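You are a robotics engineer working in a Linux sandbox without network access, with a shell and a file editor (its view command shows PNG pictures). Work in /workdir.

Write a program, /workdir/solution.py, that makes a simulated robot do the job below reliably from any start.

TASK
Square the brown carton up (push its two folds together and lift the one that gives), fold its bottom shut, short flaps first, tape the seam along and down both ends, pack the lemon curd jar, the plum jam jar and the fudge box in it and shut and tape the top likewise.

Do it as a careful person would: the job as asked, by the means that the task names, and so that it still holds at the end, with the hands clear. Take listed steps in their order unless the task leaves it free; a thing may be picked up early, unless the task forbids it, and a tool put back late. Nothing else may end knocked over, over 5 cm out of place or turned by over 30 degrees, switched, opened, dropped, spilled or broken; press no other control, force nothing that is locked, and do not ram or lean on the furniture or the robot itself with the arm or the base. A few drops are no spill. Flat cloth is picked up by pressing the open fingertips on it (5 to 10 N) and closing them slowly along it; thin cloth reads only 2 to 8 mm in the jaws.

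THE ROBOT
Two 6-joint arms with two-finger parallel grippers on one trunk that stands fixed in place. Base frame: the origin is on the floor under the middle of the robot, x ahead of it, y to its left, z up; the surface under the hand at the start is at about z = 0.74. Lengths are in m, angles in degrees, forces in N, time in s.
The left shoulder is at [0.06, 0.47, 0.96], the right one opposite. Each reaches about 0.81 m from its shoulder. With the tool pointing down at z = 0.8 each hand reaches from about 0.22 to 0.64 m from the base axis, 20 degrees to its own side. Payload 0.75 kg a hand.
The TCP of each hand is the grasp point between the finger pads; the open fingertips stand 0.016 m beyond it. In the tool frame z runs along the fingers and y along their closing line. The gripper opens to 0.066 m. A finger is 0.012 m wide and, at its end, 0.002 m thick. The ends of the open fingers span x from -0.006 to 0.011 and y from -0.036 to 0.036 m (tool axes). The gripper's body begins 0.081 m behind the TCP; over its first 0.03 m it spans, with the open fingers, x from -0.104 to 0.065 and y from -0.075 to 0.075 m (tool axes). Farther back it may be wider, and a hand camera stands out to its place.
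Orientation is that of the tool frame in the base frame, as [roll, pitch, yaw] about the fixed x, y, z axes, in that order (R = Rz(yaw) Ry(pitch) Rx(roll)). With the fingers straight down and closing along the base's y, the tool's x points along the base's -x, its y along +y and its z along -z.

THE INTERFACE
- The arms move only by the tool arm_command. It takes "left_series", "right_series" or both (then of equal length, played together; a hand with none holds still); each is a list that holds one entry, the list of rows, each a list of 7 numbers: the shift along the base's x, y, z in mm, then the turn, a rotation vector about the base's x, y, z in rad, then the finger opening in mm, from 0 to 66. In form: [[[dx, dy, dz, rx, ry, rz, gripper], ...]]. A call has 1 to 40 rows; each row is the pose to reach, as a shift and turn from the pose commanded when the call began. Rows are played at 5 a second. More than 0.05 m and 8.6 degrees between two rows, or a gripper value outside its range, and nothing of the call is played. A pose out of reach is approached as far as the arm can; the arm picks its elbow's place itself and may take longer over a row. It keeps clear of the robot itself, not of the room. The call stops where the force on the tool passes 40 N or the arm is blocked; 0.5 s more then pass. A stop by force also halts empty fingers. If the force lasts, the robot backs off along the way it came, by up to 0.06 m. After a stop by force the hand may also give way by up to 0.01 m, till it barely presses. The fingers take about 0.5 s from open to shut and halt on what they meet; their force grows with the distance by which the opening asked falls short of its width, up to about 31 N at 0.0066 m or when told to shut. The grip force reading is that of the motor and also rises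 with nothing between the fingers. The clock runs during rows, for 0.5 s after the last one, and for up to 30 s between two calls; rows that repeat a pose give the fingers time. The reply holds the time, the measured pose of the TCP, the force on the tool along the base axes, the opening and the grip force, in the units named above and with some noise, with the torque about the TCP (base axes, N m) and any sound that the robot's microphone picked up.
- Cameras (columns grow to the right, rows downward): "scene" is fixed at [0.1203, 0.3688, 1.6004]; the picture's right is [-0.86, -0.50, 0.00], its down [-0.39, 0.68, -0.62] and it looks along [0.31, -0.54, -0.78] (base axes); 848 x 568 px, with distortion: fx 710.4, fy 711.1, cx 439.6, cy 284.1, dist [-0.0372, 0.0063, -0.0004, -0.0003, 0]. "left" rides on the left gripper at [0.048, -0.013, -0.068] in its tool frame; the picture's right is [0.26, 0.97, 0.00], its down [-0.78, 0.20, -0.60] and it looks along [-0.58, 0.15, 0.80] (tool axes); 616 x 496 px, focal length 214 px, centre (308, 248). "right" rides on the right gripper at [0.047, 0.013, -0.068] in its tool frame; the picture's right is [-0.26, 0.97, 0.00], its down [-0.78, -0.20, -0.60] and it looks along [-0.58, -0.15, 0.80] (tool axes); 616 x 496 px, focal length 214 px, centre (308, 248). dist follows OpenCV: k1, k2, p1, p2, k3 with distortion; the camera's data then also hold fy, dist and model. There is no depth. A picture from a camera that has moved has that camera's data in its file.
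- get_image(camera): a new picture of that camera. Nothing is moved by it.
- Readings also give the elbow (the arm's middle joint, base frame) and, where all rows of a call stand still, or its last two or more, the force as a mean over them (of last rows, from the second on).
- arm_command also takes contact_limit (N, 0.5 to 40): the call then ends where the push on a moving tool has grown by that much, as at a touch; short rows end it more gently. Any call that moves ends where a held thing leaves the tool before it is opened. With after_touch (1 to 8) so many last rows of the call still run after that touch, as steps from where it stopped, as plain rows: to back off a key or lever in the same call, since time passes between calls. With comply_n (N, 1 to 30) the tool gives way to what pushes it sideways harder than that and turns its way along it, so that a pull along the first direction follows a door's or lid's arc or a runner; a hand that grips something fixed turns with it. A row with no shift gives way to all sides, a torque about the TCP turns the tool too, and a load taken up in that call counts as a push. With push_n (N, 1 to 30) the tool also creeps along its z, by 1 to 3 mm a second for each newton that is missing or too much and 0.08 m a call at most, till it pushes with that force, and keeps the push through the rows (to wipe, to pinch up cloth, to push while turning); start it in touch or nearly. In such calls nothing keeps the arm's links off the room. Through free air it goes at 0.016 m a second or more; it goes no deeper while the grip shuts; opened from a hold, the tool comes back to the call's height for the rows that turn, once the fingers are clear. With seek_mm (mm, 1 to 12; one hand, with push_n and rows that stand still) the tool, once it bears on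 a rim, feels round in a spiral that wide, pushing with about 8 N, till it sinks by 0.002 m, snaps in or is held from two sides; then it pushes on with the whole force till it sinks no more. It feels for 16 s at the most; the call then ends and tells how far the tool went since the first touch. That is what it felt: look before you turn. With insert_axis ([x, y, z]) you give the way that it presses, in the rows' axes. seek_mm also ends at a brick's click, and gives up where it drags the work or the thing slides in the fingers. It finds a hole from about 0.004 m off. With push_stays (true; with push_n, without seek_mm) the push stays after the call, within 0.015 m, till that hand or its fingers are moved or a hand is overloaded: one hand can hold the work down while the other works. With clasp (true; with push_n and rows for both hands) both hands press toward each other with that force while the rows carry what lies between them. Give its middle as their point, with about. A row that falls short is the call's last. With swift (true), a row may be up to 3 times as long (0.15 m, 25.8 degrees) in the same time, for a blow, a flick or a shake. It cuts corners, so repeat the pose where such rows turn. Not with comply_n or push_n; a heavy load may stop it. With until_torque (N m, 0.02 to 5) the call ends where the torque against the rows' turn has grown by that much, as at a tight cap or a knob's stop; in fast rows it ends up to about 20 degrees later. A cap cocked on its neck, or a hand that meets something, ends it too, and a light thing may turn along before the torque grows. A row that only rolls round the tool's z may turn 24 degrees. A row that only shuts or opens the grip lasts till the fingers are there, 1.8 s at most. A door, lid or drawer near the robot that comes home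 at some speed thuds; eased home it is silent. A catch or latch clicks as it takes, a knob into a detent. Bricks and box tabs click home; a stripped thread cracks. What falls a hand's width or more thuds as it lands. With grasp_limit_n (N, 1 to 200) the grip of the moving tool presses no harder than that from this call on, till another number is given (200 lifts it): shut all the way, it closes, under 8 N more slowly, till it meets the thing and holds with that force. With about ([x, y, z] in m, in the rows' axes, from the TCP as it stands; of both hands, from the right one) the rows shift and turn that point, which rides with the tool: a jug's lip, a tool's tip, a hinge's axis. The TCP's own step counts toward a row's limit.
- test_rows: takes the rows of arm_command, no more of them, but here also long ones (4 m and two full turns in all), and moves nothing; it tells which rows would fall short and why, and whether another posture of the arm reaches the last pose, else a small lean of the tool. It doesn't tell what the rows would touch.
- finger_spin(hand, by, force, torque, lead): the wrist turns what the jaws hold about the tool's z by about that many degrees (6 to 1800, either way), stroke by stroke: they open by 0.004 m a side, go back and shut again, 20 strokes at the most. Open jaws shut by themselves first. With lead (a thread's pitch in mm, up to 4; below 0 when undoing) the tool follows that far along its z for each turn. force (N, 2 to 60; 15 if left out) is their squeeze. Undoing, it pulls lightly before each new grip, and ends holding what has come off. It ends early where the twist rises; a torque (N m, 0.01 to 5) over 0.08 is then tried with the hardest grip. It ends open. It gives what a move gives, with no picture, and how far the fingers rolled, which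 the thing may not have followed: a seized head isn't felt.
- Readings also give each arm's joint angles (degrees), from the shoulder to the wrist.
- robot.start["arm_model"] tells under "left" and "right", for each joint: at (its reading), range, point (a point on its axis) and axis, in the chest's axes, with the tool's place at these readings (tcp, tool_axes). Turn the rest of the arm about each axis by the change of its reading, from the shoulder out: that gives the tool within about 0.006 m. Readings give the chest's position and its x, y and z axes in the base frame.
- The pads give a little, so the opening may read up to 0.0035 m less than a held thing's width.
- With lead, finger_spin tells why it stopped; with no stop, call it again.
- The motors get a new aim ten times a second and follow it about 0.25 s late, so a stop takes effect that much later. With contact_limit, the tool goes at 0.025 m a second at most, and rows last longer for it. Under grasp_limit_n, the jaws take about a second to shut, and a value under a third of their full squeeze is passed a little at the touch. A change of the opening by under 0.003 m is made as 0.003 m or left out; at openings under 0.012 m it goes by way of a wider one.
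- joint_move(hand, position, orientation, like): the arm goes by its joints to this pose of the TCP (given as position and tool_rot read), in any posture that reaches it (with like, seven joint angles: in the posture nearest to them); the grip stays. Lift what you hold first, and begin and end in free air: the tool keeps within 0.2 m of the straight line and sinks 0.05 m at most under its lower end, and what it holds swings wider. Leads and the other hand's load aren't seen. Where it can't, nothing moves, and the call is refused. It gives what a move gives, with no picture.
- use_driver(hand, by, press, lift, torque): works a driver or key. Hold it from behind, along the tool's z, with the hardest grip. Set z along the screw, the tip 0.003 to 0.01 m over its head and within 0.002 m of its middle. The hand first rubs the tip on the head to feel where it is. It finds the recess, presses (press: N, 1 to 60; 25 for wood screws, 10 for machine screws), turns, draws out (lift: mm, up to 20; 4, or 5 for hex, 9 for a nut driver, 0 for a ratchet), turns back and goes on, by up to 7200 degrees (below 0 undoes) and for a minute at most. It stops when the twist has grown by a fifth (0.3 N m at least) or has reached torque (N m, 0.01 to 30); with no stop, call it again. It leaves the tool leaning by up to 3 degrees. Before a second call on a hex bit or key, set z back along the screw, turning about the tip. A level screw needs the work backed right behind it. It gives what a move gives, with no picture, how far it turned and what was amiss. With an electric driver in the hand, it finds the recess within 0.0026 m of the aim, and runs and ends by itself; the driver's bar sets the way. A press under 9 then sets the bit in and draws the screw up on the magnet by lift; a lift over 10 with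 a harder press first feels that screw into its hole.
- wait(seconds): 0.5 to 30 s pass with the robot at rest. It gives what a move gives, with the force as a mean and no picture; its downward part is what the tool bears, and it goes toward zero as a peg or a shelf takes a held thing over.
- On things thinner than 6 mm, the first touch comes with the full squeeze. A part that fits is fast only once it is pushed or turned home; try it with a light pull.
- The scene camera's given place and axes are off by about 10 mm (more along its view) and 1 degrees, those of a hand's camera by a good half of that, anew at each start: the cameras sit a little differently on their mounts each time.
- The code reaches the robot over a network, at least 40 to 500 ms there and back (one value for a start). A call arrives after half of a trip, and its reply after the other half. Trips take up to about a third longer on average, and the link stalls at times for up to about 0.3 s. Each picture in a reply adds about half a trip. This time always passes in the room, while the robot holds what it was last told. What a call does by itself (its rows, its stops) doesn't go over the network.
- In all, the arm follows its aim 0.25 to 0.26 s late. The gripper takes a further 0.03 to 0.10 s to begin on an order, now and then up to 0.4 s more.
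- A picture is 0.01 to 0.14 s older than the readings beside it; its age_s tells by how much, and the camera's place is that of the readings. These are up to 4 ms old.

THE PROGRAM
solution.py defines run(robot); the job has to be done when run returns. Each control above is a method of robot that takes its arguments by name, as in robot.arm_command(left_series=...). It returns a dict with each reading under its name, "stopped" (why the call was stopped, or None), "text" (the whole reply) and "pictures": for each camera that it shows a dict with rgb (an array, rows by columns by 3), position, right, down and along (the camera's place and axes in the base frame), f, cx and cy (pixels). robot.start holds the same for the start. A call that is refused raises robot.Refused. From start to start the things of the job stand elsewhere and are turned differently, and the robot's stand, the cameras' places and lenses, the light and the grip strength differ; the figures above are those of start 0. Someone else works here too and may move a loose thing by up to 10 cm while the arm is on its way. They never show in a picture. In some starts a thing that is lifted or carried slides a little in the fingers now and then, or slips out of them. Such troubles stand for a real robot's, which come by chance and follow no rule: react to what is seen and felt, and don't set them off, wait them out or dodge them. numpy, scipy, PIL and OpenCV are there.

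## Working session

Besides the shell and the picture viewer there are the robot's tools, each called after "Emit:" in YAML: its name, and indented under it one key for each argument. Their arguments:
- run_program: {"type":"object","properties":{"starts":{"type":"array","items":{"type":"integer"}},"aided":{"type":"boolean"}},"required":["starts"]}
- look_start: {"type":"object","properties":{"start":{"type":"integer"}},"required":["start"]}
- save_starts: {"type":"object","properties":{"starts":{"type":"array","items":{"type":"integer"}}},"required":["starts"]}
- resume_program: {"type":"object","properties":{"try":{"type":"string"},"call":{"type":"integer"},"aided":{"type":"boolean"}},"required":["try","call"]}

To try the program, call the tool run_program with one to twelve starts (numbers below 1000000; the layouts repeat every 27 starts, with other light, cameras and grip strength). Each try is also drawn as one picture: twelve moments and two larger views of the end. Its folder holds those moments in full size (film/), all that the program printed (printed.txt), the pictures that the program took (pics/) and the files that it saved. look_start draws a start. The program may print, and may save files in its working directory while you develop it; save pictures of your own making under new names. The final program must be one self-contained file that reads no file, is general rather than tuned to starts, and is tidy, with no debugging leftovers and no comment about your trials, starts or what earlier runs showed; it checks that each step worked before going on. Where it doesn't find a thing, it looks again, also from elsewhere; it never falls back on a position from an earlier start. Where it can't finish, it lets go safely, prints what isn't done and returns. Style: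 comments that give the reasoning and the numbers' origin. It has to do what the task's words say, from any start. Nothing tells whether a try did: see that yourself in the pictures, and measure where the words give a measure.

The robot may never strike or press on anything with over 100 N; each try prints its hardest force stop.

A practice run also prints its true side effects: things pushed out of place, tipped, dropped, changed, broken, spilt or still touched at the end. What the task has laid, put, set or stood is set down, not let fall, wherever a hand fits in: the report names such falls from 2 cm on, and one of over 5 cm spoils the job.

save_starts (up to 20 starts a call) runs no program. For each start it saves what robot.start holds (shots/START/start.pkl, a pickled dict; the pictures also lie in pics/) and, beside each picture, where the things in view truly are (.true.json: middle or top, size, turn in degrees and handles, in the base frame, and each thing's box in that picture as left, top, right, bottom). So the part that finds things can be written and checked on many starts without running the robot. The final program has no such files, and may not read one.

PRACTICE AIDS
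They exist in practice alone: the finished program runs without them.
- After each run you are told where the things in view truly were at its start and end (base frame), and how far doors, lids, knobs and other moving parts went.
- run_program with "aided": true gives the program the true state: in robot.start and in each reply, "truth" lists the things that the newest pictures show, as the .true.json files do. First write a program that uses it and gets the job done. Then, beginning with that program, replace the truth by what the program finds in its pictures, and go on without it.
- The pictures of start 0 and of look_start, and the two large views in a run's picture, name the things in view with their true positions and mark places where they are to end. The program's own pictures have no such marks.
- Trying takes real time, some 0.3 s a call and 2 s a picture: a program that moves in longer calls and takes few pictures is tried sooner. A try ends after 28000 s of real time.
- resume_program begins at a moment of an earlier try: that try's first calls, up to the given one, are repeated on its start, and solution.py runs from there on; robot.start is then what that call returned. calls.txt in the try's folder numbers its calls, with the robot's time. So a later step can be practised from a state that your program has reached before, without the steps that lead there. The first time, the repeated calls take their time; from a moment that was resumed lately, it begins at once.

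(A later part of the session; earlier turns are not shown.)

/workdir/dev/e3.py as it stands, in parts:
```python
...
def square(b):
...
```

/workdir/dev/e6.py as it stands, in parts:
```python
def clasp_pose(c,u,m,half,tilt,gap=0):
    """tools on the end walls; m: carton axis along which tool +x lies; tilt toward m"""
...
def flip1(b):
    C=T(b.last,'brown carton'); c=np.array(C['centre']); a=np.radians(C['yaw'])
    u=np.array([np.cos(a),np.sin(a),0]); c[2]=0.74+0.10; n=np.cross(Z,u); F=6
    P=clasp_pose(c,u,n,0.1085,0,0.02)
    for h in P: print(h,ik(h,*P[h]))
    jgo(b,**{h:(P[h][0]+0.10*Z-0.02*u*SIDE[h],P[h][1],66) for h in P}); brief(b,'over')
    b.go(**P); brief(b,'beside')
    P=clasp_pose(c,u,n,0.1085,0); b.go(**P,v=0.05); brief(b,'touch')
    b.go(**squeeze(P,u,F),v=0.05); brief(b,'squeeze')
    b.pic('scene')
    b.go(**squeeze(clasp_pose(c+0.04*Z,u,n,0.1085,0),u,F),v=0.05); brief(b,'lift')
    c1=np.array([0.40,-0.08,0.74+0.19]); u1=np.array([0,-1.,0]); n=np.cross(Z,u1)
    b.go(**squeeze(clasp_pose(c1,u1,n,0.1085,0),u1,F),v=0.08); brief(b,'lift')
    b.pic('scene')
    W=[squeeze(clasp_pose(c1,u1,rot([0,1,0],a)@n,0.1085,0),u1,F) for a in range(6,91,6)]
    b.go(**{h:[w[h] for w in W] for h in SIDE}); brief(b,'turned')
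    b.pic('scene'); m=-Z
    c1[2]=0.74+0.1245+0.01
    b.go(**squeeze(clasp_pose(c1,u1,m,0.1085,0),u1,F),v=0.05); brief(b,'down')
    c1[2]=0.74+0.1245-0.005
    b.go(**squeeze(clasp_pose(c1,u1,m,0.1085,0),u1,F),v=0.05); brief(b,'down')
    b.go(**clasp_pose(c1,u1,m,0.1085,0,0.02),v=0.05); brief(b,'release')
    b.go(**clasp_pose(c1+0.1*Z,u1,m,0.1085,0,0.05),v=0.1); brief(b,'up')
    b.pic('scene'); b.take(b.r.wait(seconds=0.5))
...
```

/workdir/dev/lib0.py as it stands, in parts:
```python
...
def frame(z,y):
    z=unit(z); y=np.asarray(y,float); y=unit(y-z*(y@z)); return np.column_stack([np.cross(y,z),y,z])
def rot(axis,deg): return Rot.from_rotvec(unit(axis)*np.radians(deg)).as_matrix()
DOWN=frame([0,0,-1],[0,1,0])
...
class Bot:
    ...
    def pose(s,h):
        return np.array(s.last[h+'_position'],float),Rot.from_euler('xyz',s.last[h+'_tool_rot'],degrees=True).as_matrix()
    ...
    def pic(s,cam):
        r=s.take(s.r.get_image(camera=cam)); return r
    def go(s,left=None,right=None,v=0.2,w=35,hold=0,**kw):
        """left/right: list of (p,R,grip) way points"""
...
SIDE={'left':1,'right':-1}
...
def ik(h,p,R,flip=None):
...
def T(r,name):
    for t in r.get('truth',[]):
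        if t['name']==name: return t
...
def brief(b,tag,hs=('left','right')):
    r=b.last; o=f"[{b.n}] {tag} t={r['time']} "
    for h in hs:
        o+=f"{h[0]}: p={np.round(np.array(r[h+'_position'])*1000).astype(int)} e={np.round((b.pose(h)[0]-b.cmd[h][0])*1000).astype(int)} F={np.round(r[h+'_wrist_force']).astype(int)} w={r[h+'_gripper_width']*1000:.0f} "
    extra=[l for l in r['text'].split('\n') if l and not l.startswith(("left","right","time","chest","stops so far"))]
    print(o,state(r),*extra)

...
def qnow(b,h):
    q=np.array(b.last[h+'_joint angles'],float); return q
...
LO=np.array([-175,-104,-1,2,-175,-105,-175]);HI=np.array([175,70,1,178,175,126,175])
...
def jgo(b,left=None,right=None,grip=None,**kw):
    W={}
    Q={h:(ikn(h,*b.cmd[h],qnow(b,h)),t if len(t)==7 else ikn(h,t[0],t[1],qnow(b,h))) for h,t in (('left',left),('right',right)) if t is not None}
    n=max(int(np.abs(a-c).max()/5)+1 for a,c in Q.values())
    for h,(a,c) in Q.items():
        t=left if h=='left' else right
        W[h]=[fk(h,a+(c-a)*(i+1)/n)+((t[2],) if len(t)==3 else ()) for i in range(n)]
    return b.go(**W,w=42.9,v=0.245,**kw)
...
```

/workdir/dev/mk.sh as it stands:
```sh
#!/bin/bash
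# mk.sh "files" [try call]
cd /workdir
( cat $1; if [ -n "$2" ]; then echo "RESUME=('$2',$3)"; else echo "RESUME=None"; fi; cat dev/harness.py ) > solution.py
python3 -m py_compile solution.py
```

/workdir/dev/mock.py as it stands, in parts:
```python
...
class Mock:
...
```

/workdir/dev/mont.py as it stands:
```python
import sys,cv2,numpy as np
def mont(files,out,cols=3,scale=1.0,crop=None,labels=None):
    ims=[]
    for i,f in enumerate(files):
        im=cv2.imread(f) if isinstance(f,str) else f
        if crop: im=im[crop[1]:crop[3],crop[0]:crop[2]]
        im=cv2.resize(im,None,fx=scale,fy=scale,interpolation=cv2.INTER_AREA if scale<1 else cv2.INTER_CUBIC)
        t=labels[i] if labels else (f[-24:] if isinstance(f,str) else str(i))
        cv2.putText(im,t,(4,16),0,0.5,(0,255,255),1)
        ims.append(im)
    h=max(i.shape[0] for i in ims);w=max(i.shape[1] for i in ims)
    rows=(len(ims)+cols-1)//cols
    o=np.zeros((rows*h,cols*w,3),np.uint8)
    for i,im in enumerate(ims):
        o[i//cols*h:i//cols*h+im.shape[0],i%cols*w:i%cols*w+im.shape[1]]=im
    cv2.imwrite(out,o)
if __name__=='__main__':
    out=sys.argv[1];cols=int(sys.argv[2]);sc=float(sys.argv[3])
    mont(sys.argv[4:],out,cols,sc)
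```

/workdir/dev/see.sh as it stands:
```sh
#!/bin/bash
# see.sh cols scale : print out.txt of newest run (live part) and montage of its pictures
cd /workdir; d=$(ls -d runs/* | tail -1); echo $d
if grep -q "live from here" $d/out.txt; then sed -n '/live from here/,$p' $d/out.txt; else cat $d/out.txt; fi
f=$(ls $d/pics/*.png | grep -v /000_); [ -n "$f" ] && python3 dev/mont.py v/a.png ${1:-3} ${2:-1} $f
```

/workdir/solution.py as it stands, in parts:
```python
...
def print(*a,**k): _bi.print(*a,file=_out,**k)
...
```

Emit:
resume_program:
  try: "017_start11"
  call: 30
  aided: true

```text
start 11: the program ran to its end; ended at 64 s after 16 calls; force stops 0; side effects: none; picture: runs/019_start11/film.png
truly, at the start (base frame, m): brown carton middle [0.494, -0.057, 0.742], turned -88.0 degrees; lemon curd jar middle [0.336, 0.157, 0.772], turned 67.0 degrees; brown carton inside top [0.452, -0.058, 0.818], turned -88.0 degrees; plum jam jar middle [0.69, 0.217, 0.772], turned 40.0 degrees; fudge box middle [0.558, 0.223, 0.757], turned 90.0 degrees; brown carton left bottom flap middle [0.411, -0.029, 0.748], turned to 0.0 degrees (shut 90.0, open 0.0); brown carton front bottom flap middle [0.408, -0.06, 0.742], turned to 0.0 degrees (shut 90.0, open 0.0); brown carton back bottom flap middle [0.413, -0.209, 0.751], turned to 0.0 degrees (shut 90.0, open 0.0); brown carton left wall middle [0.493, -0.027, 0.748], turned to 2.0 degrees (shut 90.0, open 0.0); brown carton right bottom flap middle [0.418, -0.239, 0.744], turned to -0.0 degrees (shut 90.0, open 0.0); brown carton back wall middle [0.499, -0.207, 0.751], turned to 178.0 degrees (shut 90.0, open 0.0); brown carton left top flap middle [0.576, -0.024, 0.748], turned to 0.0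 degrees (shut 90.0, open 0.0); brown carton right wall middle [0.5, -0.237, 0.744], turned to 2.0 degrees (shut 90.0, open 0.0); brown carton front top flap middle [0.581, -0.054, 0.742], turned to 0.0 degrees (shut 90.0, open 0.0); brown carton back top flap middle [0.586, -0.204, 0.751], turned to 0.0 degrees (shut 90.0, open 0.0)
truly, at the end (base frame, m): brown carton middle [0.364, -0.074, 0.864], turned -90.0 degrees; lemon curd jar middle [0.336, 0.157, 0.772], turned 67.0 degrees; brown carton inside top [0.44, -0.075, 0.906], turned -90.0 degrees; plum jam jar middle [0.69, 0.217, 0.772], turned 40.0 degrees; fudge box middle [0.558, 0.223, 0.757], turned 90.0 degrees; brown carton left bottom flap middle [0.441, 0.031, 0.946], turned to 0.0 degrees (shut 90.0, open 0.0); brown carton right bottom flap middle [0.439, -0.182, 0.946], turned to -0.0 degrees (shut 90.0, open 0.0); brown carton right wall middle [0.44, -0.182, 0.864], turned to 89.2 degrees (shut 90.0, open 0.0); brown carton left wall middle [0.441, 0.031, 0.864], turned to 89.2 degrees (shut 90.0, open 0.0); brown carton front bottom flap middle [0.364, -0.074, 0.95], turned to 0.1 degrees (shut 90.0, open 0.0); brown carton right top flap middle [0.439, -0.182, 0.782], turned to 1.0 degrees (shut 90.0, open 0.0); brown carton left top flap middle [0.441, 0.032, 0.782], turned to -0.7 degrees (shut 90.0, open 0.0); brown carton back bottom flap middle [0.517, -0.077, 0.95], turned to 0.0 degrees (shut 90.0, open 0.0); brown carton back wall middle [0.517, -0.077, 0.864], turned to 90.8 degrees (shut 90.0, open 0.0); brown carton front top flap middle [0.364, -0.074, 0.778], turned to 1.3 degrees (shut 90.0, open 0.0); brown carton back top flap middle [0.517, -0.077, 0.778], turned to 1.0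 degrees (shut 90.0, open 0.0)
truly, parts that move: brown carton left bottom flap turns from 90 (shut) to 0 (open) degrees: 0 at the start, 0 to 0 on the way, 0 at the end; brown carton front bottom flap turns from 90 (shut) to 0 (open) degrees: 0 at the start, 0 to 0.1 on the way, 0.1 at the end; brown carton back bottom flap turns from 90 (shut) to 0 (open) degrees: 0 at the start, 0 to 0 on the way, 0 at the end; brown carton left wall turns from 90 (shut) to 0 (open) degrees: 2 at the start, 2 to 92.7 on the way, 89.2 at the end; brown carton right bottom flap turns from 90 (shut) to 0 (open) degrees: -0 at the start, -0 to -0 on the way, -0 at the end; brown carton back wall turns from 90 (shut) to 0 (open) degrees: 178 at the start, 87.3 to 178 on the way, 90.8 at the end; brown carton left top flap turns from 90 (shut) to 0 (open) degrees: 0 at the start, -0.7 to 0 on the way, -0.7 at the end; brown carton right wall turns from 90 (shut) to 0 (open) degrees: 2 at the start, 2 to 92.7 on the way, 89.2 at the end
```

```bash
cd /workdir; dev/see.sh 3 0.6 | cut -c1-260
```

```text
runs/019_start11
======== live from here
left [ 22.8272  55.6221   0.      87.468  -69.6996 -75.3944 -55.7188]
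right [  9.2145  54.9098   0.      89.3051 -84.1369 -85.7887 -54.4306]
[31] over t=47.2 l: p=[494 112 945] e=[2 0 5] F=[ 1 -1  2] w=66 r: p=[ 505 -215  948] e=[2 3 9] F=[2 0 2] w=66  C[0.5, -0.053, 0.742] yaw-88.0 tilt0 rw=88 lw=88 
[32] beside t=48.4 l: p=[492  93 842] e=[0 2 2] F=[-6  3  4] w=66 r: p=[ 500 -197  845] e=[-3  1  5] F=[-7 -2  3] w=66  C[0.5, -0.053, 0.742] yaw-88.0 tilt0 rw=88 lw=88 
[33] touch t=49.4 l: p=[495  77 842] e=[2 5 2] F=[-6  5  4] w=66 r: p=[ 502 -182  845] e=[ 0 -4  5] F=[-7 -4  4] w=66  C[0.502, -0.049, 0.742] yaw-89.0 tilt0 lw=90 rw=90 
[34] squeeze t=50.5 l: p=[496  77 842] e=[17 21  0] F=[-4 11  3] w=66 r: p=[ 503 -182  845] e=[ 13 -22   5] F=[ -4 -10   3] w=66  C[0.503, -0.047, 0.742] yaw-89.0 tilt0 lw=90 rw=90 
[36] lift t=52.1 l: p=[497  78 868] e=[ 18  22 -14] F=[ 8  4 -8] w=66 r: p=[ 505 -181  875] e=[ 15 -21  -5] F=[ 8 -7 -7] w=66  C[0.504, -0.046, 0.769] yaw-88.0 tilt1 lw=88 rw=88 
[37] lift t=54.3 l: p=[408  53 920] e=[ 23  19 -11] F=[ 9  6 -6] w=66 r: p=[ 401 -205  931] e=[ 11 -10   1] F=[ 5 -7 -5] w=66  C[0.408, -0.071, 0.825] yaw-92.0 tilt2 lw=87 rw=87 
[39] turned t=57.0 l: p=[407  52 924] e=[20 18 -9] F=[ 6  6 -6] w=66 r: p=[ 401 -205  936] e=[  9 -11   3] F=[ 3 -7 -3] w=65  C[0.325, -0.074, 0.861] yaw-92.0 tilt52 lw=93 rw=93 
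[41] down t=58.9 l: p=[405  50 887] e=[17 17  8] F=[-4 14 10] w=66 r: p=[ 403 -207  890] e=[ 11 -12  12] F=[ -3 -10   7] w=66  C[0.323, -0.077, 0.836] yaw-91.0 tilt56 rw=92 lw=92 rtf=2 
[42] down t=59.9 l: p=[404  51 867] e=[16 17  3] F=[-3 10  7] w=66 r: p=[ 401 -207  871] e=[  9 -12   9] F=[-5 -9  7] w=66  C[0.311, -0.076, 0.851] yaw-91.0 tilt70 rw=92 lw=92 
[43] release t=61.3 l: p=[398  64 862] e=[-2  0  0] F=[ 1 -2  0] w=66 r: p=[ 400 -222  870] e=[0 2 8] F=[1 1 2] w=66  C[0.364, -0.074, 0.864] yaw-90.0 tilt90 lw=89 rw=89 
[44] up t=62.9 l: p=[398  88 938] e=[ -2  -6 -24] F=[ 6 -2 -6] w=66 r: p=[ 399 -244  939] e=[ -1  10 -23] F=[ 6  1 -5] w=66  C[0.364, -0.074, 0.864] yaw-90.0 tilt90 rw=89 lw=89 
     {'name': 'brown carton right wall', 'centre': [0.44, -0.182, 0.864], 'axis': [0.0, 0.0, 1.0], 'pivot': [0.364, -0.179, 0.864], 'now': 89.2}
     {'name': 'brown carton left wall', 'centre': [0.441, 0.031, 0.864], 'axis': [0.0, 0.0, 1.0], 'pivot': [0.516, 0.028, 0.864], 'now': 89.2}
     {'name': 'brown carton back wall', 'centre': [0.517, -0.077, 0.864], 'axis': [0.0, 0.0, 1.0], 'pivot': [0.514, -0.182, 0.864], 'now': 90.8}
```

View /workdir/v/a.png

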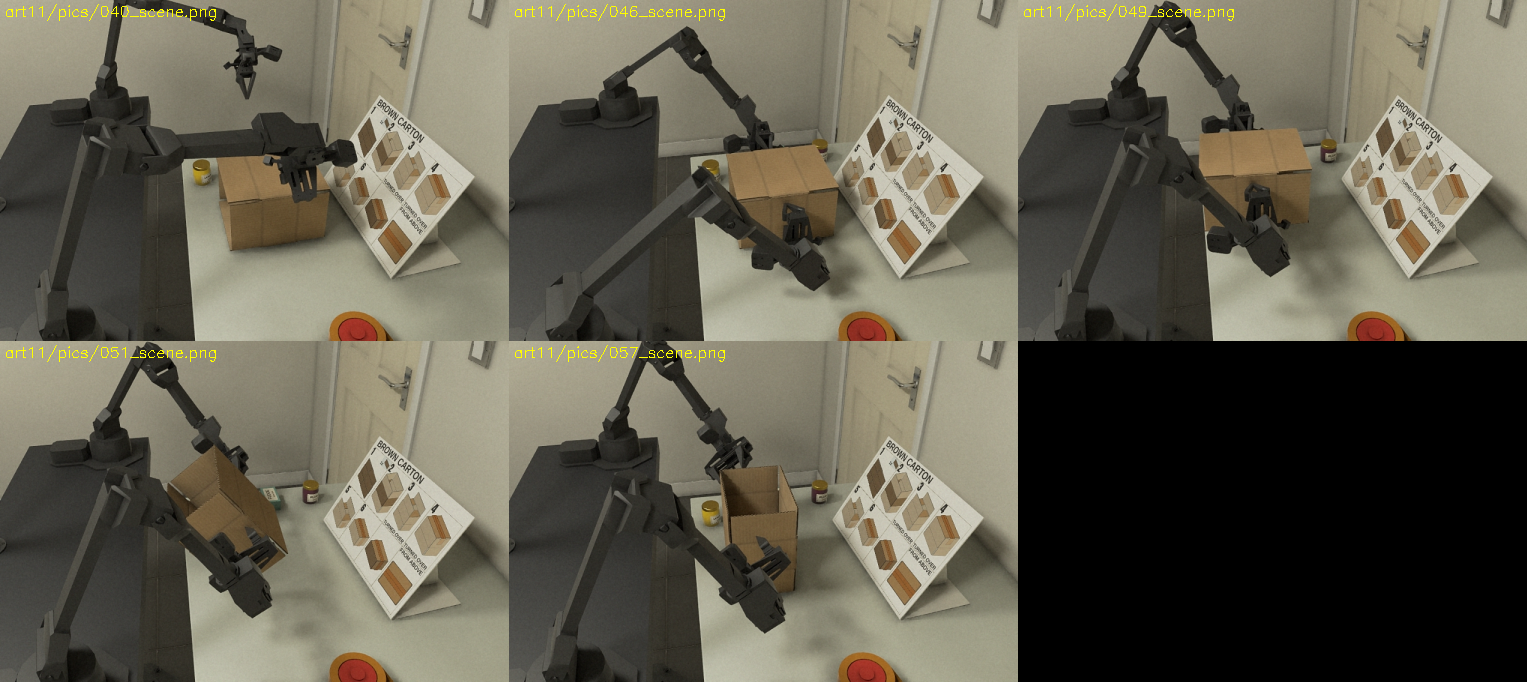

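```bash
cd /workdir; cat >> dev/lib0.py <<'E'
def plan(h,poses,ref=None):
    """start joints on the wrist branch that keeps all poses within limits"""
    best=None
    for f in (False,True):
        q=ik(h,poses[0][0],poses[0][1],f); q0=q; m=1e9
        if q is None: raise RuntimeError(f'{h} reach {poses[0][0]}')
        for P in poses:
            c=[ik(h,P[0],P[1],g) for g in (False,True)]
            if c[0] is None: raise RuntimeError(f'{h} reach {P[0]}')
            q=min([q+(x-q+180)%360-180 for x in c],key=lambda x:np.abs(x-q).max())
            m=min(m,np.delete(np.minimum(q-LO,HI-q),2).min())
        sc=min(m,15)-(0 if ref is None else np.abs(q0-ref).max()/100)
        if best is None or sc>best[0]: best=(sc,q0,m)
    if best[2]<3: print('!! margin',h,best[2])
    return best[1]
def tube(b):
    """centre of tube, axis along long walls, from truth"""
    W={n:T(b.last,'brown carton'+n) for n in ('',' back wall',' left wall',' right wall')}
    f=np.array(W['']['centre']); k=np.array(W[' back wall']['centre']) if W[' back wall'] else None
    l,r=W[' left wall'],W[' right wall']
    c=(f+k)/2 if k is not None else (np.array(l['centre'])+r['centre'])/2
    a=np.radians(W['']['yaw']); return c,np.array([np.cos(a),np.sin(a),0])
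E
cat > dev/e7.py <<'E'
def yaw90(b,goal):
    c,u=tube(b); n=np.cross(Z,u); print('tube',c,u)
    p=c-0.0767*n; p[2]=0.972; R=frame(-Z,-n)
    W=[]
    for f in np.linspace(0,1,12):
        Q=rot(Z,f*np.degrees(np.arctan2(n[0],n[1]))); cc=c+(goal-c)*f; q=cc+Q@(p-c); q[2]=p[2]; W.append((q,Q@R))
    jgo(b,left=(np.array([0.33,0.2,1.05]),DOWN),right=plan('right',[(p+0.07*Z,R)]+W,qnow(b,'right'))); brief(b,'over')
    b.go(right=(p,R,40),v=0.1); brief(b,'down')
    b.go(right=(b.cmd['right'][0]+p-b.pose('right')[0],R,0),hold=2); brief(b,'shut')
    d=b.cmd['right'][0]-p
    b.go(right=[(q+d,Q) for q,Q in W],v=0.1,w=30); brief(b,'turned')
    b.go(right=(None,None,40),hold=2); b.go(right=(W[-1][0]+0.07*Z,None)); brief(b,'off'); b.pic('scene')
def shorts(b):
    c,u=tube(b); print('tube',c,u); u=u*np.sign(u[0]); n=np.cross(Z,u)
    for sg in (1,-1):
        out=sg*u; H=c+0.105*out; H[2]=0.909
        R=frame(-Z+0.25*u*(sg>0),-u)
        tip=R@[0.0025,0,0.016]
        pt=lambda a,r: (H+r*(Z*np.cos(np.radians(a))-out*np.sin(np.radians(a)))-tip,R,0)
        W=[pt(-25,0.068),pt(0,0.062),pt(25,0.058),pt(50,0.055),pt(75,0.05),pt(100,0.045),pt(120,0.04),pt(135,0.04)]
        jgo(b,right=plan('right',[(W[0][0]+0.05*Z,R)]+W,qnow(b,'right')))
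        for w in W:
            b.go(right=w,v=0.08); brief(b,'fold',('right',))
        b.pic('scene')
        b.go(right=(W[-1][0]+0.15*Z,R),v=0.15); brief(b,'off',('right',))
    b.pic('scene')
def run(robot):
    b=Bot(robot); square(b); flip1(b); yaw90(b,np.array([0.35,-0.11,0])); shorts(b)
E
./dev/mk.sh "dev/lib0.py dev/e3.py dev/e6.py dev/e7.py" 019_start11 46; tail -1 runs/019*/calls.txt
cat > dev/mockr.py <<'E'
"""dry-run from the resume point: replays recording, then kinematic mock"""
import sys,os,re,pickle; sys.path.insert(0,'/workdir/dev'); import mock
src=open('/workdir/solution.py').read(); g={}
os.makedirs('/tmp/mock',exist_ok=True); os.chdir('/tmp/mock')
exec(compile(src,'solution.py','exec'),g)
d,n=g['RESUME']; L=g['_load']('/workdir/runs/'+d)[:n+1]
st=dict([r for _,_,r in L if 'left_position' in r][-1]); st['pictures']={}
for _,_,r in L:
    if r.get('pictures'): st['pictures'].update(g['_unpack'](r)['pictures'])
st.setdefault('truth',[])
m=mock.Mock(st); m.n=n; g['run'](m); print('mock done',m.n,'calls',round(m.t),'s')
E
python3 dev/mockr.py
```

```text
46 64.1 s wait
"solution.py", line 297, in run
    b=Bot(robot); square(b); flip1(b); yaw90(b,np.array([0.35,-0.11,0])); shorts(b)
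                                                                          ~~~~~~^^^
  File "solution.py", line 290, in shorts
    jgo(b,right=plan('right',[(W[0][0]+0.05*Z,R)]+W,qnow(b,'right')))
                ~~~~^^^^^^^^^^^^^^^^^^^^^^^^^^^^^^^^^^^^^^^^^^^^^^^^
  File "solution.py", line 170, in plan
    if q is None: raise RuntimeError(f'{h} reach {poses[0][0]}')
                  ^^^^^^^^^^^^^^^^^^^^^^^^^^^^^^^^^^^^^^^^^^^^^^
RuntimeError: right reach [0.443  0.0582 1.0366]

mock done 64 calls 34 sMOCK call 47 left {'q7 limit'} [ 46.   5.   0.  91.   1.  84. 368.]
MOCK call 47 right {'q7 limit'} [ 53.  32.   0.  51.   1.  97. 288.]
MOCK call 48 right {'q7 limit'} [ 53.  32.   0.  65.   1.  84. 288.]
MOCK call 49 right {'q7 limit'} [ 52.  30.   0.  64.   1.  87. 287.]
MOCK call 50 right {'q7 limit'} [ 45.  11.   0.  92.  -1.  77. 190.]
MOCK call 51 right {'q7 limit'} [ 45.  11.   0.  92.  -1.  77. 190.]
MOCK call 52 right {'q7 limit'} [ 46.  11.   0.  84.  -1.  86. 191.]
MOCK call 54 right {'q7 limit'} [ 40.  29.   0.  58. -10. 101. 364.]
MOCK call 55 right {'q7 limit'} [ 40.  29.   0.  67. -10.  92. 365.]
MOCK call 56 right {'q7 limit'} [ 42.  34.   0.  60. -10.  95. 367.]
MOCK call 57 right {'q7 limit'} [ 44.  38.   0.  53.  -9.  97. 369.]
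MOCK call 58 right {'q7 limit'} [ 46.  42.   0.  50.  -9.  97. 370.]
MOCK call 59 right {'q7 limit'} [ 46.  44.   0.  51.  -9.  94. 371.]
MOCK call 60 right {'q7 limit'} [ 46.  44.   0.  55.  -9.  90. 372.]
MOCK call 61 right {'q7 limit'} [ 45.  42.   0.  60.  -9.  87. 371.]
MOCK call 62 right {'q7 limit'} [ 45.  42.   0.  63.  -9.  85. 371.]
MOCK call 64 right {'q7 limit', 'stretched'} [ 45.  42.   0.  33. -10. 113. 366.]
```

```bash
cd /workdir; python3 - <<'E'
s=open('dev/e6.py').read()
s=s.replace("""    jgo(b,**{h:(P[h][0]+0.10*Z-0.02*u*SIDE[h],P[h][1],66) for h in P}); brief(b,'over')
""","""    Q={h:plan(h,[(P[h][0]+0.10*Z-0.02*u*SIDE[h],P[h][1]),P[h]]+[clasp_pose(np.array([0.37,-0.08,0.9]),u,rot([0,1,0],a)@n,0.1085,0)[h] for a in (0,30,60,90)],qnow(b,h)) for h in P}; print(Q)
    b.grip=dict(left=66,right=66); jgo(b,**Q); brief(b,'over'); print(qnow(b,'left'),qnow(b,'right'))
""")
s=s.replace("c1=np.array([0.40,-0.08,0.74+0.19])","c1=np.array([0.39,-0.08,0.74+0.17])")
open('dev/e6.py','w').write(s)
E
./dev/mk.sh "dev/lib0.py dev/e3.py dev/e6.py dev/e7.py" 017_start11 30;python3 dev/mockr.py 2>&1 | head -12; grep -A3 "live from" /tmp/mock/out.txt
```

```text
MOCK call 31 right {'jump 42'} [  7.  41.   0.  95. -86. -86. -46.]
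aw90(b,np.array([0.35,-0.11,0])); shorts(b)
                                       ~~~~~^^^^^^^^^^^^^^^^^^^^^^^^^^^^
  File "solution.py", line 277, in yaw90
    jgo(b,left=(np.array([0.33,0.2,1.05]),DOWN),right=plan('right',[(p+0.07*Z,R)]+W,qnow(b,'right'))); brief(b,'over')
                                                      ~~~~^^^^^^^^^^^^^^^^^^^^^^^^^^^^^^^^^^^^^^^^^^
  File "solution.py", line 170, in plan
    if q is None: raise RuntimeError(f'{h} reach {poses[0][0]}')
                  ^^^^^^^^^^^^^^^^^^^^^^^^^^^^^^^^^^^^^^^^^^^^^^
RuntimeError: right reach [ 0.4233 -0.0577  1.042 ]

mock done 46 calls 23 s
======== live from here
left [ 22.8272  55.6221   0.      87.468  -69.6996 -75.3944 -55.7188]
right [  9.2145  54.9098   0.      89.3051 -84.1369 -85.7887 -54.4306]
{'left': array([ 20.5339,  40.2414,   0.    ,  94.2495, -73.7875, -74.1344, -46.7648]), 'right': array([  6.7059,  40.2012,   0.    ,  94.3345, -86.6957, -86.6474, -44.6324])}
```

Emit:
resume_program:
  try: "017_start11"
  call: 30
  aided: true

```text
start 11: the program ran to its end; ended at 64 s after 16 calls; force stops 0; side effects: none; picture: runs/020_start11/film.png
truly, at the start (base frame, m): brown carton middle [0.494, -0.057, 0.742], turned -88.0 degrees; lemon curd jar middle [0.336, 0.157, 0.772], turned 67.0 degrees; brown carton inside top [0.452, -0.058, 0.818], turned -88.0 degrees; plum jam jar middle [0.69, 0.217, 0.772], turned 40.0 degrees; fudge box middle [0.558, 0.223, 0.757], turned 90.0 degrees; brown carton left bottom flap middle [0.411, -0.029, 0.748], turned to 0.0 degrees (shut 90.0, open 0.0); brown carton front bottom flap middle [0.408, -0.06, 0.742], turned to 0.0 degrees (shut 90.0, open 0.0); brown carton back bottom flap middle [0.413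, -0.209, 0.751], turned to 0.0 degrees (shut 90.0, open 0.0); brown carton left wall middle [0.493, -0.027, 0.748], turned to 2.0 degrees (shut 90.0, open 0.0); brown carton right bottom flap middle [0.418, -0.239, 0.744], turned to -0.0 degrees (shut 90.0, open 0.0); brown carton back wall middle [0.499, -0.207, 0.751], turned to 178.0 degrees (shut 90.0, open 0.0); brown carton left top flap middle [0.576, -0.024, 0.748], turned to 0.0 degrees (shut 90.0, open 0.0); brown carton right wall middle [0.5, -0.237, 0.744], turned to 2.0 degrees (shut 90.0, open 0.0); brown carton front top flap middle [0.581, -0.054, 0.742], turned to 0.0 degrees (shut 90.0, open 0.0); brown carton back top flap middle [0.586, -0.204, 0.751], turned to 0.0 degrees (shut 90.0, open 0.0)
truly, at the end (base frame, m): brown carton middle [0.5, -0.053, 0.742], turned -88.0 degrees; lemon curd jar middle [0.336, 0.157, 0.772], turned 67.0 degrees; plum jam jar middle [0.69, 0.217, 0.772], turned 40.0 degrees; fudge box middle [0.558, 0.223, 0.757], turned 90.0 degrees; red tape gun middle [0.549, -0.487, 0.769], turned -13.0 degrees; brown carton left top flap middle [0.579, 0.055, 0.819], turned to 0.0 degrees (shut 90.0, open 0.0); brown carton left wall middle [0.496, 0.052, 0.819], turned to 88.3 degrees (shut 90.0, open 0.0); brown carton right top flap middle [0.586, -0.159, 0.818], turned to -0.0 degrees (shut 90.0, open 0.0); brown carton right wall middle [0.504, -0.162, 0.819], turned to 88.3 degrees (shut 90.0, open 0.0); brown carton left bottom flap middle [0.414, 0.049, 0.819], turned to 0.0 degrees (shut 90.0, open 0.0); brown carton back top flap middle [0.586, -0.054, 0.895], turned to 0.0 degrees (shut 90.0, open 0.0); brown carton right bottom flap middle [0.421, -0.165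, 0.818], turned to -0.0 degrees (shut 90.0, open 0.0); brown carton back wall middle [0.5, -0.057, 0.895], turned to 91.7 degrees (shut 90.0, open 0.0); brown carton back bottom flap middle [0.414, -0.06, 0.895], turned to 0.0 degrees (shut 90.0, open 0.0); carton leaflet middle [0.812, -0.106, 0.873], turned -85.0 degrees; brown carton front bottom flap middle [0.414, -0.056, 0.742], turned to 0.1 degrees (shut 90.0, open 0.0)
truly, parts that move: brown carton left bottom flap turns from 90 (shut) to 0 (open) degrees: 0 at the start, 0 to 0 on the way, 0 at the end; brown carton front bottom flap turns from 90 (shut) to 0 (open) degrees: 0 at the start, 0 to 0.1 on the way, 0.1 at the end; brown carton back bottom flap turns from 90 (shut) to 0 (open) degrees: 0 at the start, 0 to 0 on the way, 0 at the end; brown carton left wall turns from 90 (shut) to 0 (open) degrees: 2 at the start, 2 to 88.3 on the way, 88.3 at the end; brown carton right bottom flap turns from 90 (shut) to 0 (open) degrees: -0 at the start, -0 to -0 on the way, -0 at the end; brown carton back wall turns from 90 (shut) to 0 (open) degrees: 178 at the start, 91.7 to 178 on the way, 91.7 at the end; brown carton left top flap turns from 90 (shut) to 0 (open) degrees: 0 at the start, 0 to 0 on the way, 0 at the end; brown carton right wall turns from 90 (shut) to 0 (open) degrees: 2 at the start, 2 to 88.3 on the way, 88.3 at the end
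aw90(b,np.array([0.35,-0.11,0])); shorts(b)
                                       ~~~~~^^^^^^^^^^^^^^^^^^^^^^^^^^^^
  File "solution.py", line 277, in yaw90
    jgo(b,left=(np.array([0.33,0.2,1.05]),DOWN),right=plan('right',[(p+0.07*Z,R)]+W,qnow(b,'right'))); brief(b,'over')
                                                      ~~~~^^^^^^^^^^^^^^^^^^^^^^^^^^^^^^^^^^^^^^^^^^
  File "solution.py", line 170, in plan
    if q is None: raise RuntimeError(f'{h} reach {poses[0][0]}')
                  ^^^^^^^^^^^^^^^^^^^^^^^^^^^^^^^^^^^^^^^^^^^^^^
RuntimeError: right reach [ 0.4233 -0.0577  1.042 ]
```

```bash
cd /workdir; dev/see.sh 3 0.6 | cut -c1-260
```

```text
runs/020_start11
======== live from here
left [ 22.8272  55.6221   0.      87.468  -69.6996 -75.3944 -55.7188]
right [  9.2145  54.9098   0.      89.3051 -84.1369 -85.7887 -54.4306]
{'left': array([ 20.5339,  40.2414,   0.    ,  94.2495, -73.7875, -74.1344, -46.7648]), 'right': array([  6.7059,  40.2012,   0.    ,  94.3345, -86.6957, -86.6474, -44.6324])}
[31] over t=45.3 l: p=[662 260 954] e=[170 149  14] F=[-1  0  2] w=66 r: p=[ 701 -339  975] e=[ 198 -122   35] F=[ 1 -1  2] w=66  C[0.5, -0.053, 0.742] yaw-88.0 tilt0 lw=88 rw=88 
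[ 18.9  29.2   0.   88.5  21.3   2.5 -54.9] [ 11.2  30.3   0.   84.   23.8   2.9 -62.5]
[32] beside t=46.1 l: p=[663 259 944] e=[171 168 104] F=[0 2 3] w=66 r: p=[ 701 -337  954] e=[ 199 -139  114] F=[ 1 -1  2] w=66  C[0.5, -0.053, 0.742] yaw-88.0 tilt0 rw=88 lw=88 
[33] touch t=48.9 l: p=[661 240 937] e=[168 169  97] F=[-7  1  2] w=66 r: p=[ 698 -317  949] e=[ 196 -140  109] F=[-5 -1  2] w=66  C[0.5, -0.053, 0.742] yaw-88.0 tilt0 rw=88 lw=88 
[34] squeeze t=50.1 l: p=[650 224 931] e=[172 168  89] F=[ 8 -2 -2] w=66 r: p=[ 690 -299  942] e=[ 200 -139  101] F=[ 7  0 -4] w=66  C[0.5, -0.053, 0.742] yaw-88.0 tilt0 rw=88 lw=88 
[36] lift t=53.0 l: p=[650 225 936] e=[171 170  54] F=[ 7 -5 -4] w=66 r: p=[ 689 -298  942] e=[ 199 -138   62] F=[ 7  1 -5] w=66  C[0.5, -0.053, 0.742] yaw-88.0 tilt0 rw=88 lw=88 
[37] lift t=55.2 l: p=[548 200 973] e=[172 166  61] F=[ 8 -4 -3] w=66 r: p=[ 581 -333  979] e=[ 201 -138   69] F=[ 8  2 -2] w=66  C[0.5, -0.053, 0.742] yaw-88.0 tilt0 lw=88 rw=88 
[39] turned t=56.4 l: p=[545 201 969] e=[167 166  55] F=[ 2 -2 -4] w=66 r: p=[ 577 -336  973] e=[ 195 -141   60] F=[ 2  1 -2] w=66  C[0.5, -0.053, 0.742] yaw-88.0 tilt0 lw=88 rw=88 
[41] down t=58.0 l: p=[546 199 952] e=[168 165  73] F=[0 0 2] w=66 r: p=[ 579 -334  957] e=[ 197 -139   80] F=[0 0 2] w=66  C[0.5, -0.053, 0.742] yaw-88.0 tilt0 lw=88 rw=88 
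[42] down t=58.9 l: p=[547 200 938] e=[168 165  74] F=[1 1 3] w=66 r: p=[ 579 -334  942] e=[ 197 -139   79] F=[1 0 3] w=66  C[0.5, -0.053, 0.742] yaw-88.0 tilt0 lw=88 rw=88 
[43] release t=60.3 l: p=[559 230 933] e=[169 166  71] F=[ 1 -1  0] w=66 r: p=[ 586 -363  940] e=[ 196 -138   78] F=[-2  0  1] w=66  C[0.5, -0.053, 0.742] yaw-88.0 tilt0 lw=88 rw=88 
[44] up t=62.5 l: p=[ 558  262 1016] e=[168 167  54] F=[ 1  1 -3] w=66 r: p=[ 585 -391 1022] e=[ 195 -137   60] F=[ 0  1 -4] w=66  C[0.5, -0.053, 0.742] yaw-88.0 tilt0 lw=88 rw=88 
tube [ 0.5    -0.055   0.8185] [ 0.0349 -0.9994  0.    ]
Traceback (most recent call last):
  File "solution.py", line 350, in run
    try: _run(REC)
         ~~~~^^^^^
  File "solution.py", line 298, in run
    b=Bot(robot); square(b); flip1(b); yaw90(b,np.array([0.35,-0.11,0])); shorts(b)
                                       ~~~~~^^^^^^^^^^^^^^^^^^^^^^^^^^^^
  File "solution.py", line 277, in yaw90
    jgo(b,left=(np.array([0.33,0.2,1.05]),DOWN),right=plan('right',[(p+0.07*Z,R)]+W,qnow(b,'right'))); brief(b,'over')
                                                      ~~~~^^^^^^^^^^^^^^^^^^^^^^^^^^^^^^^^^^^^^^^^^^
  File "solution.py", line 170, in plan
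    if q is None: raise RuntimeError(f'{h} reach {poses[0][0]}')
                  ^^^^^^^^^^^^^^^^^^^^^^^^^^^^^^^^^^^^^^^^^^^^^^
RuntimeError: right reach [ 0.4233 -0.0577  1.042 ]
```

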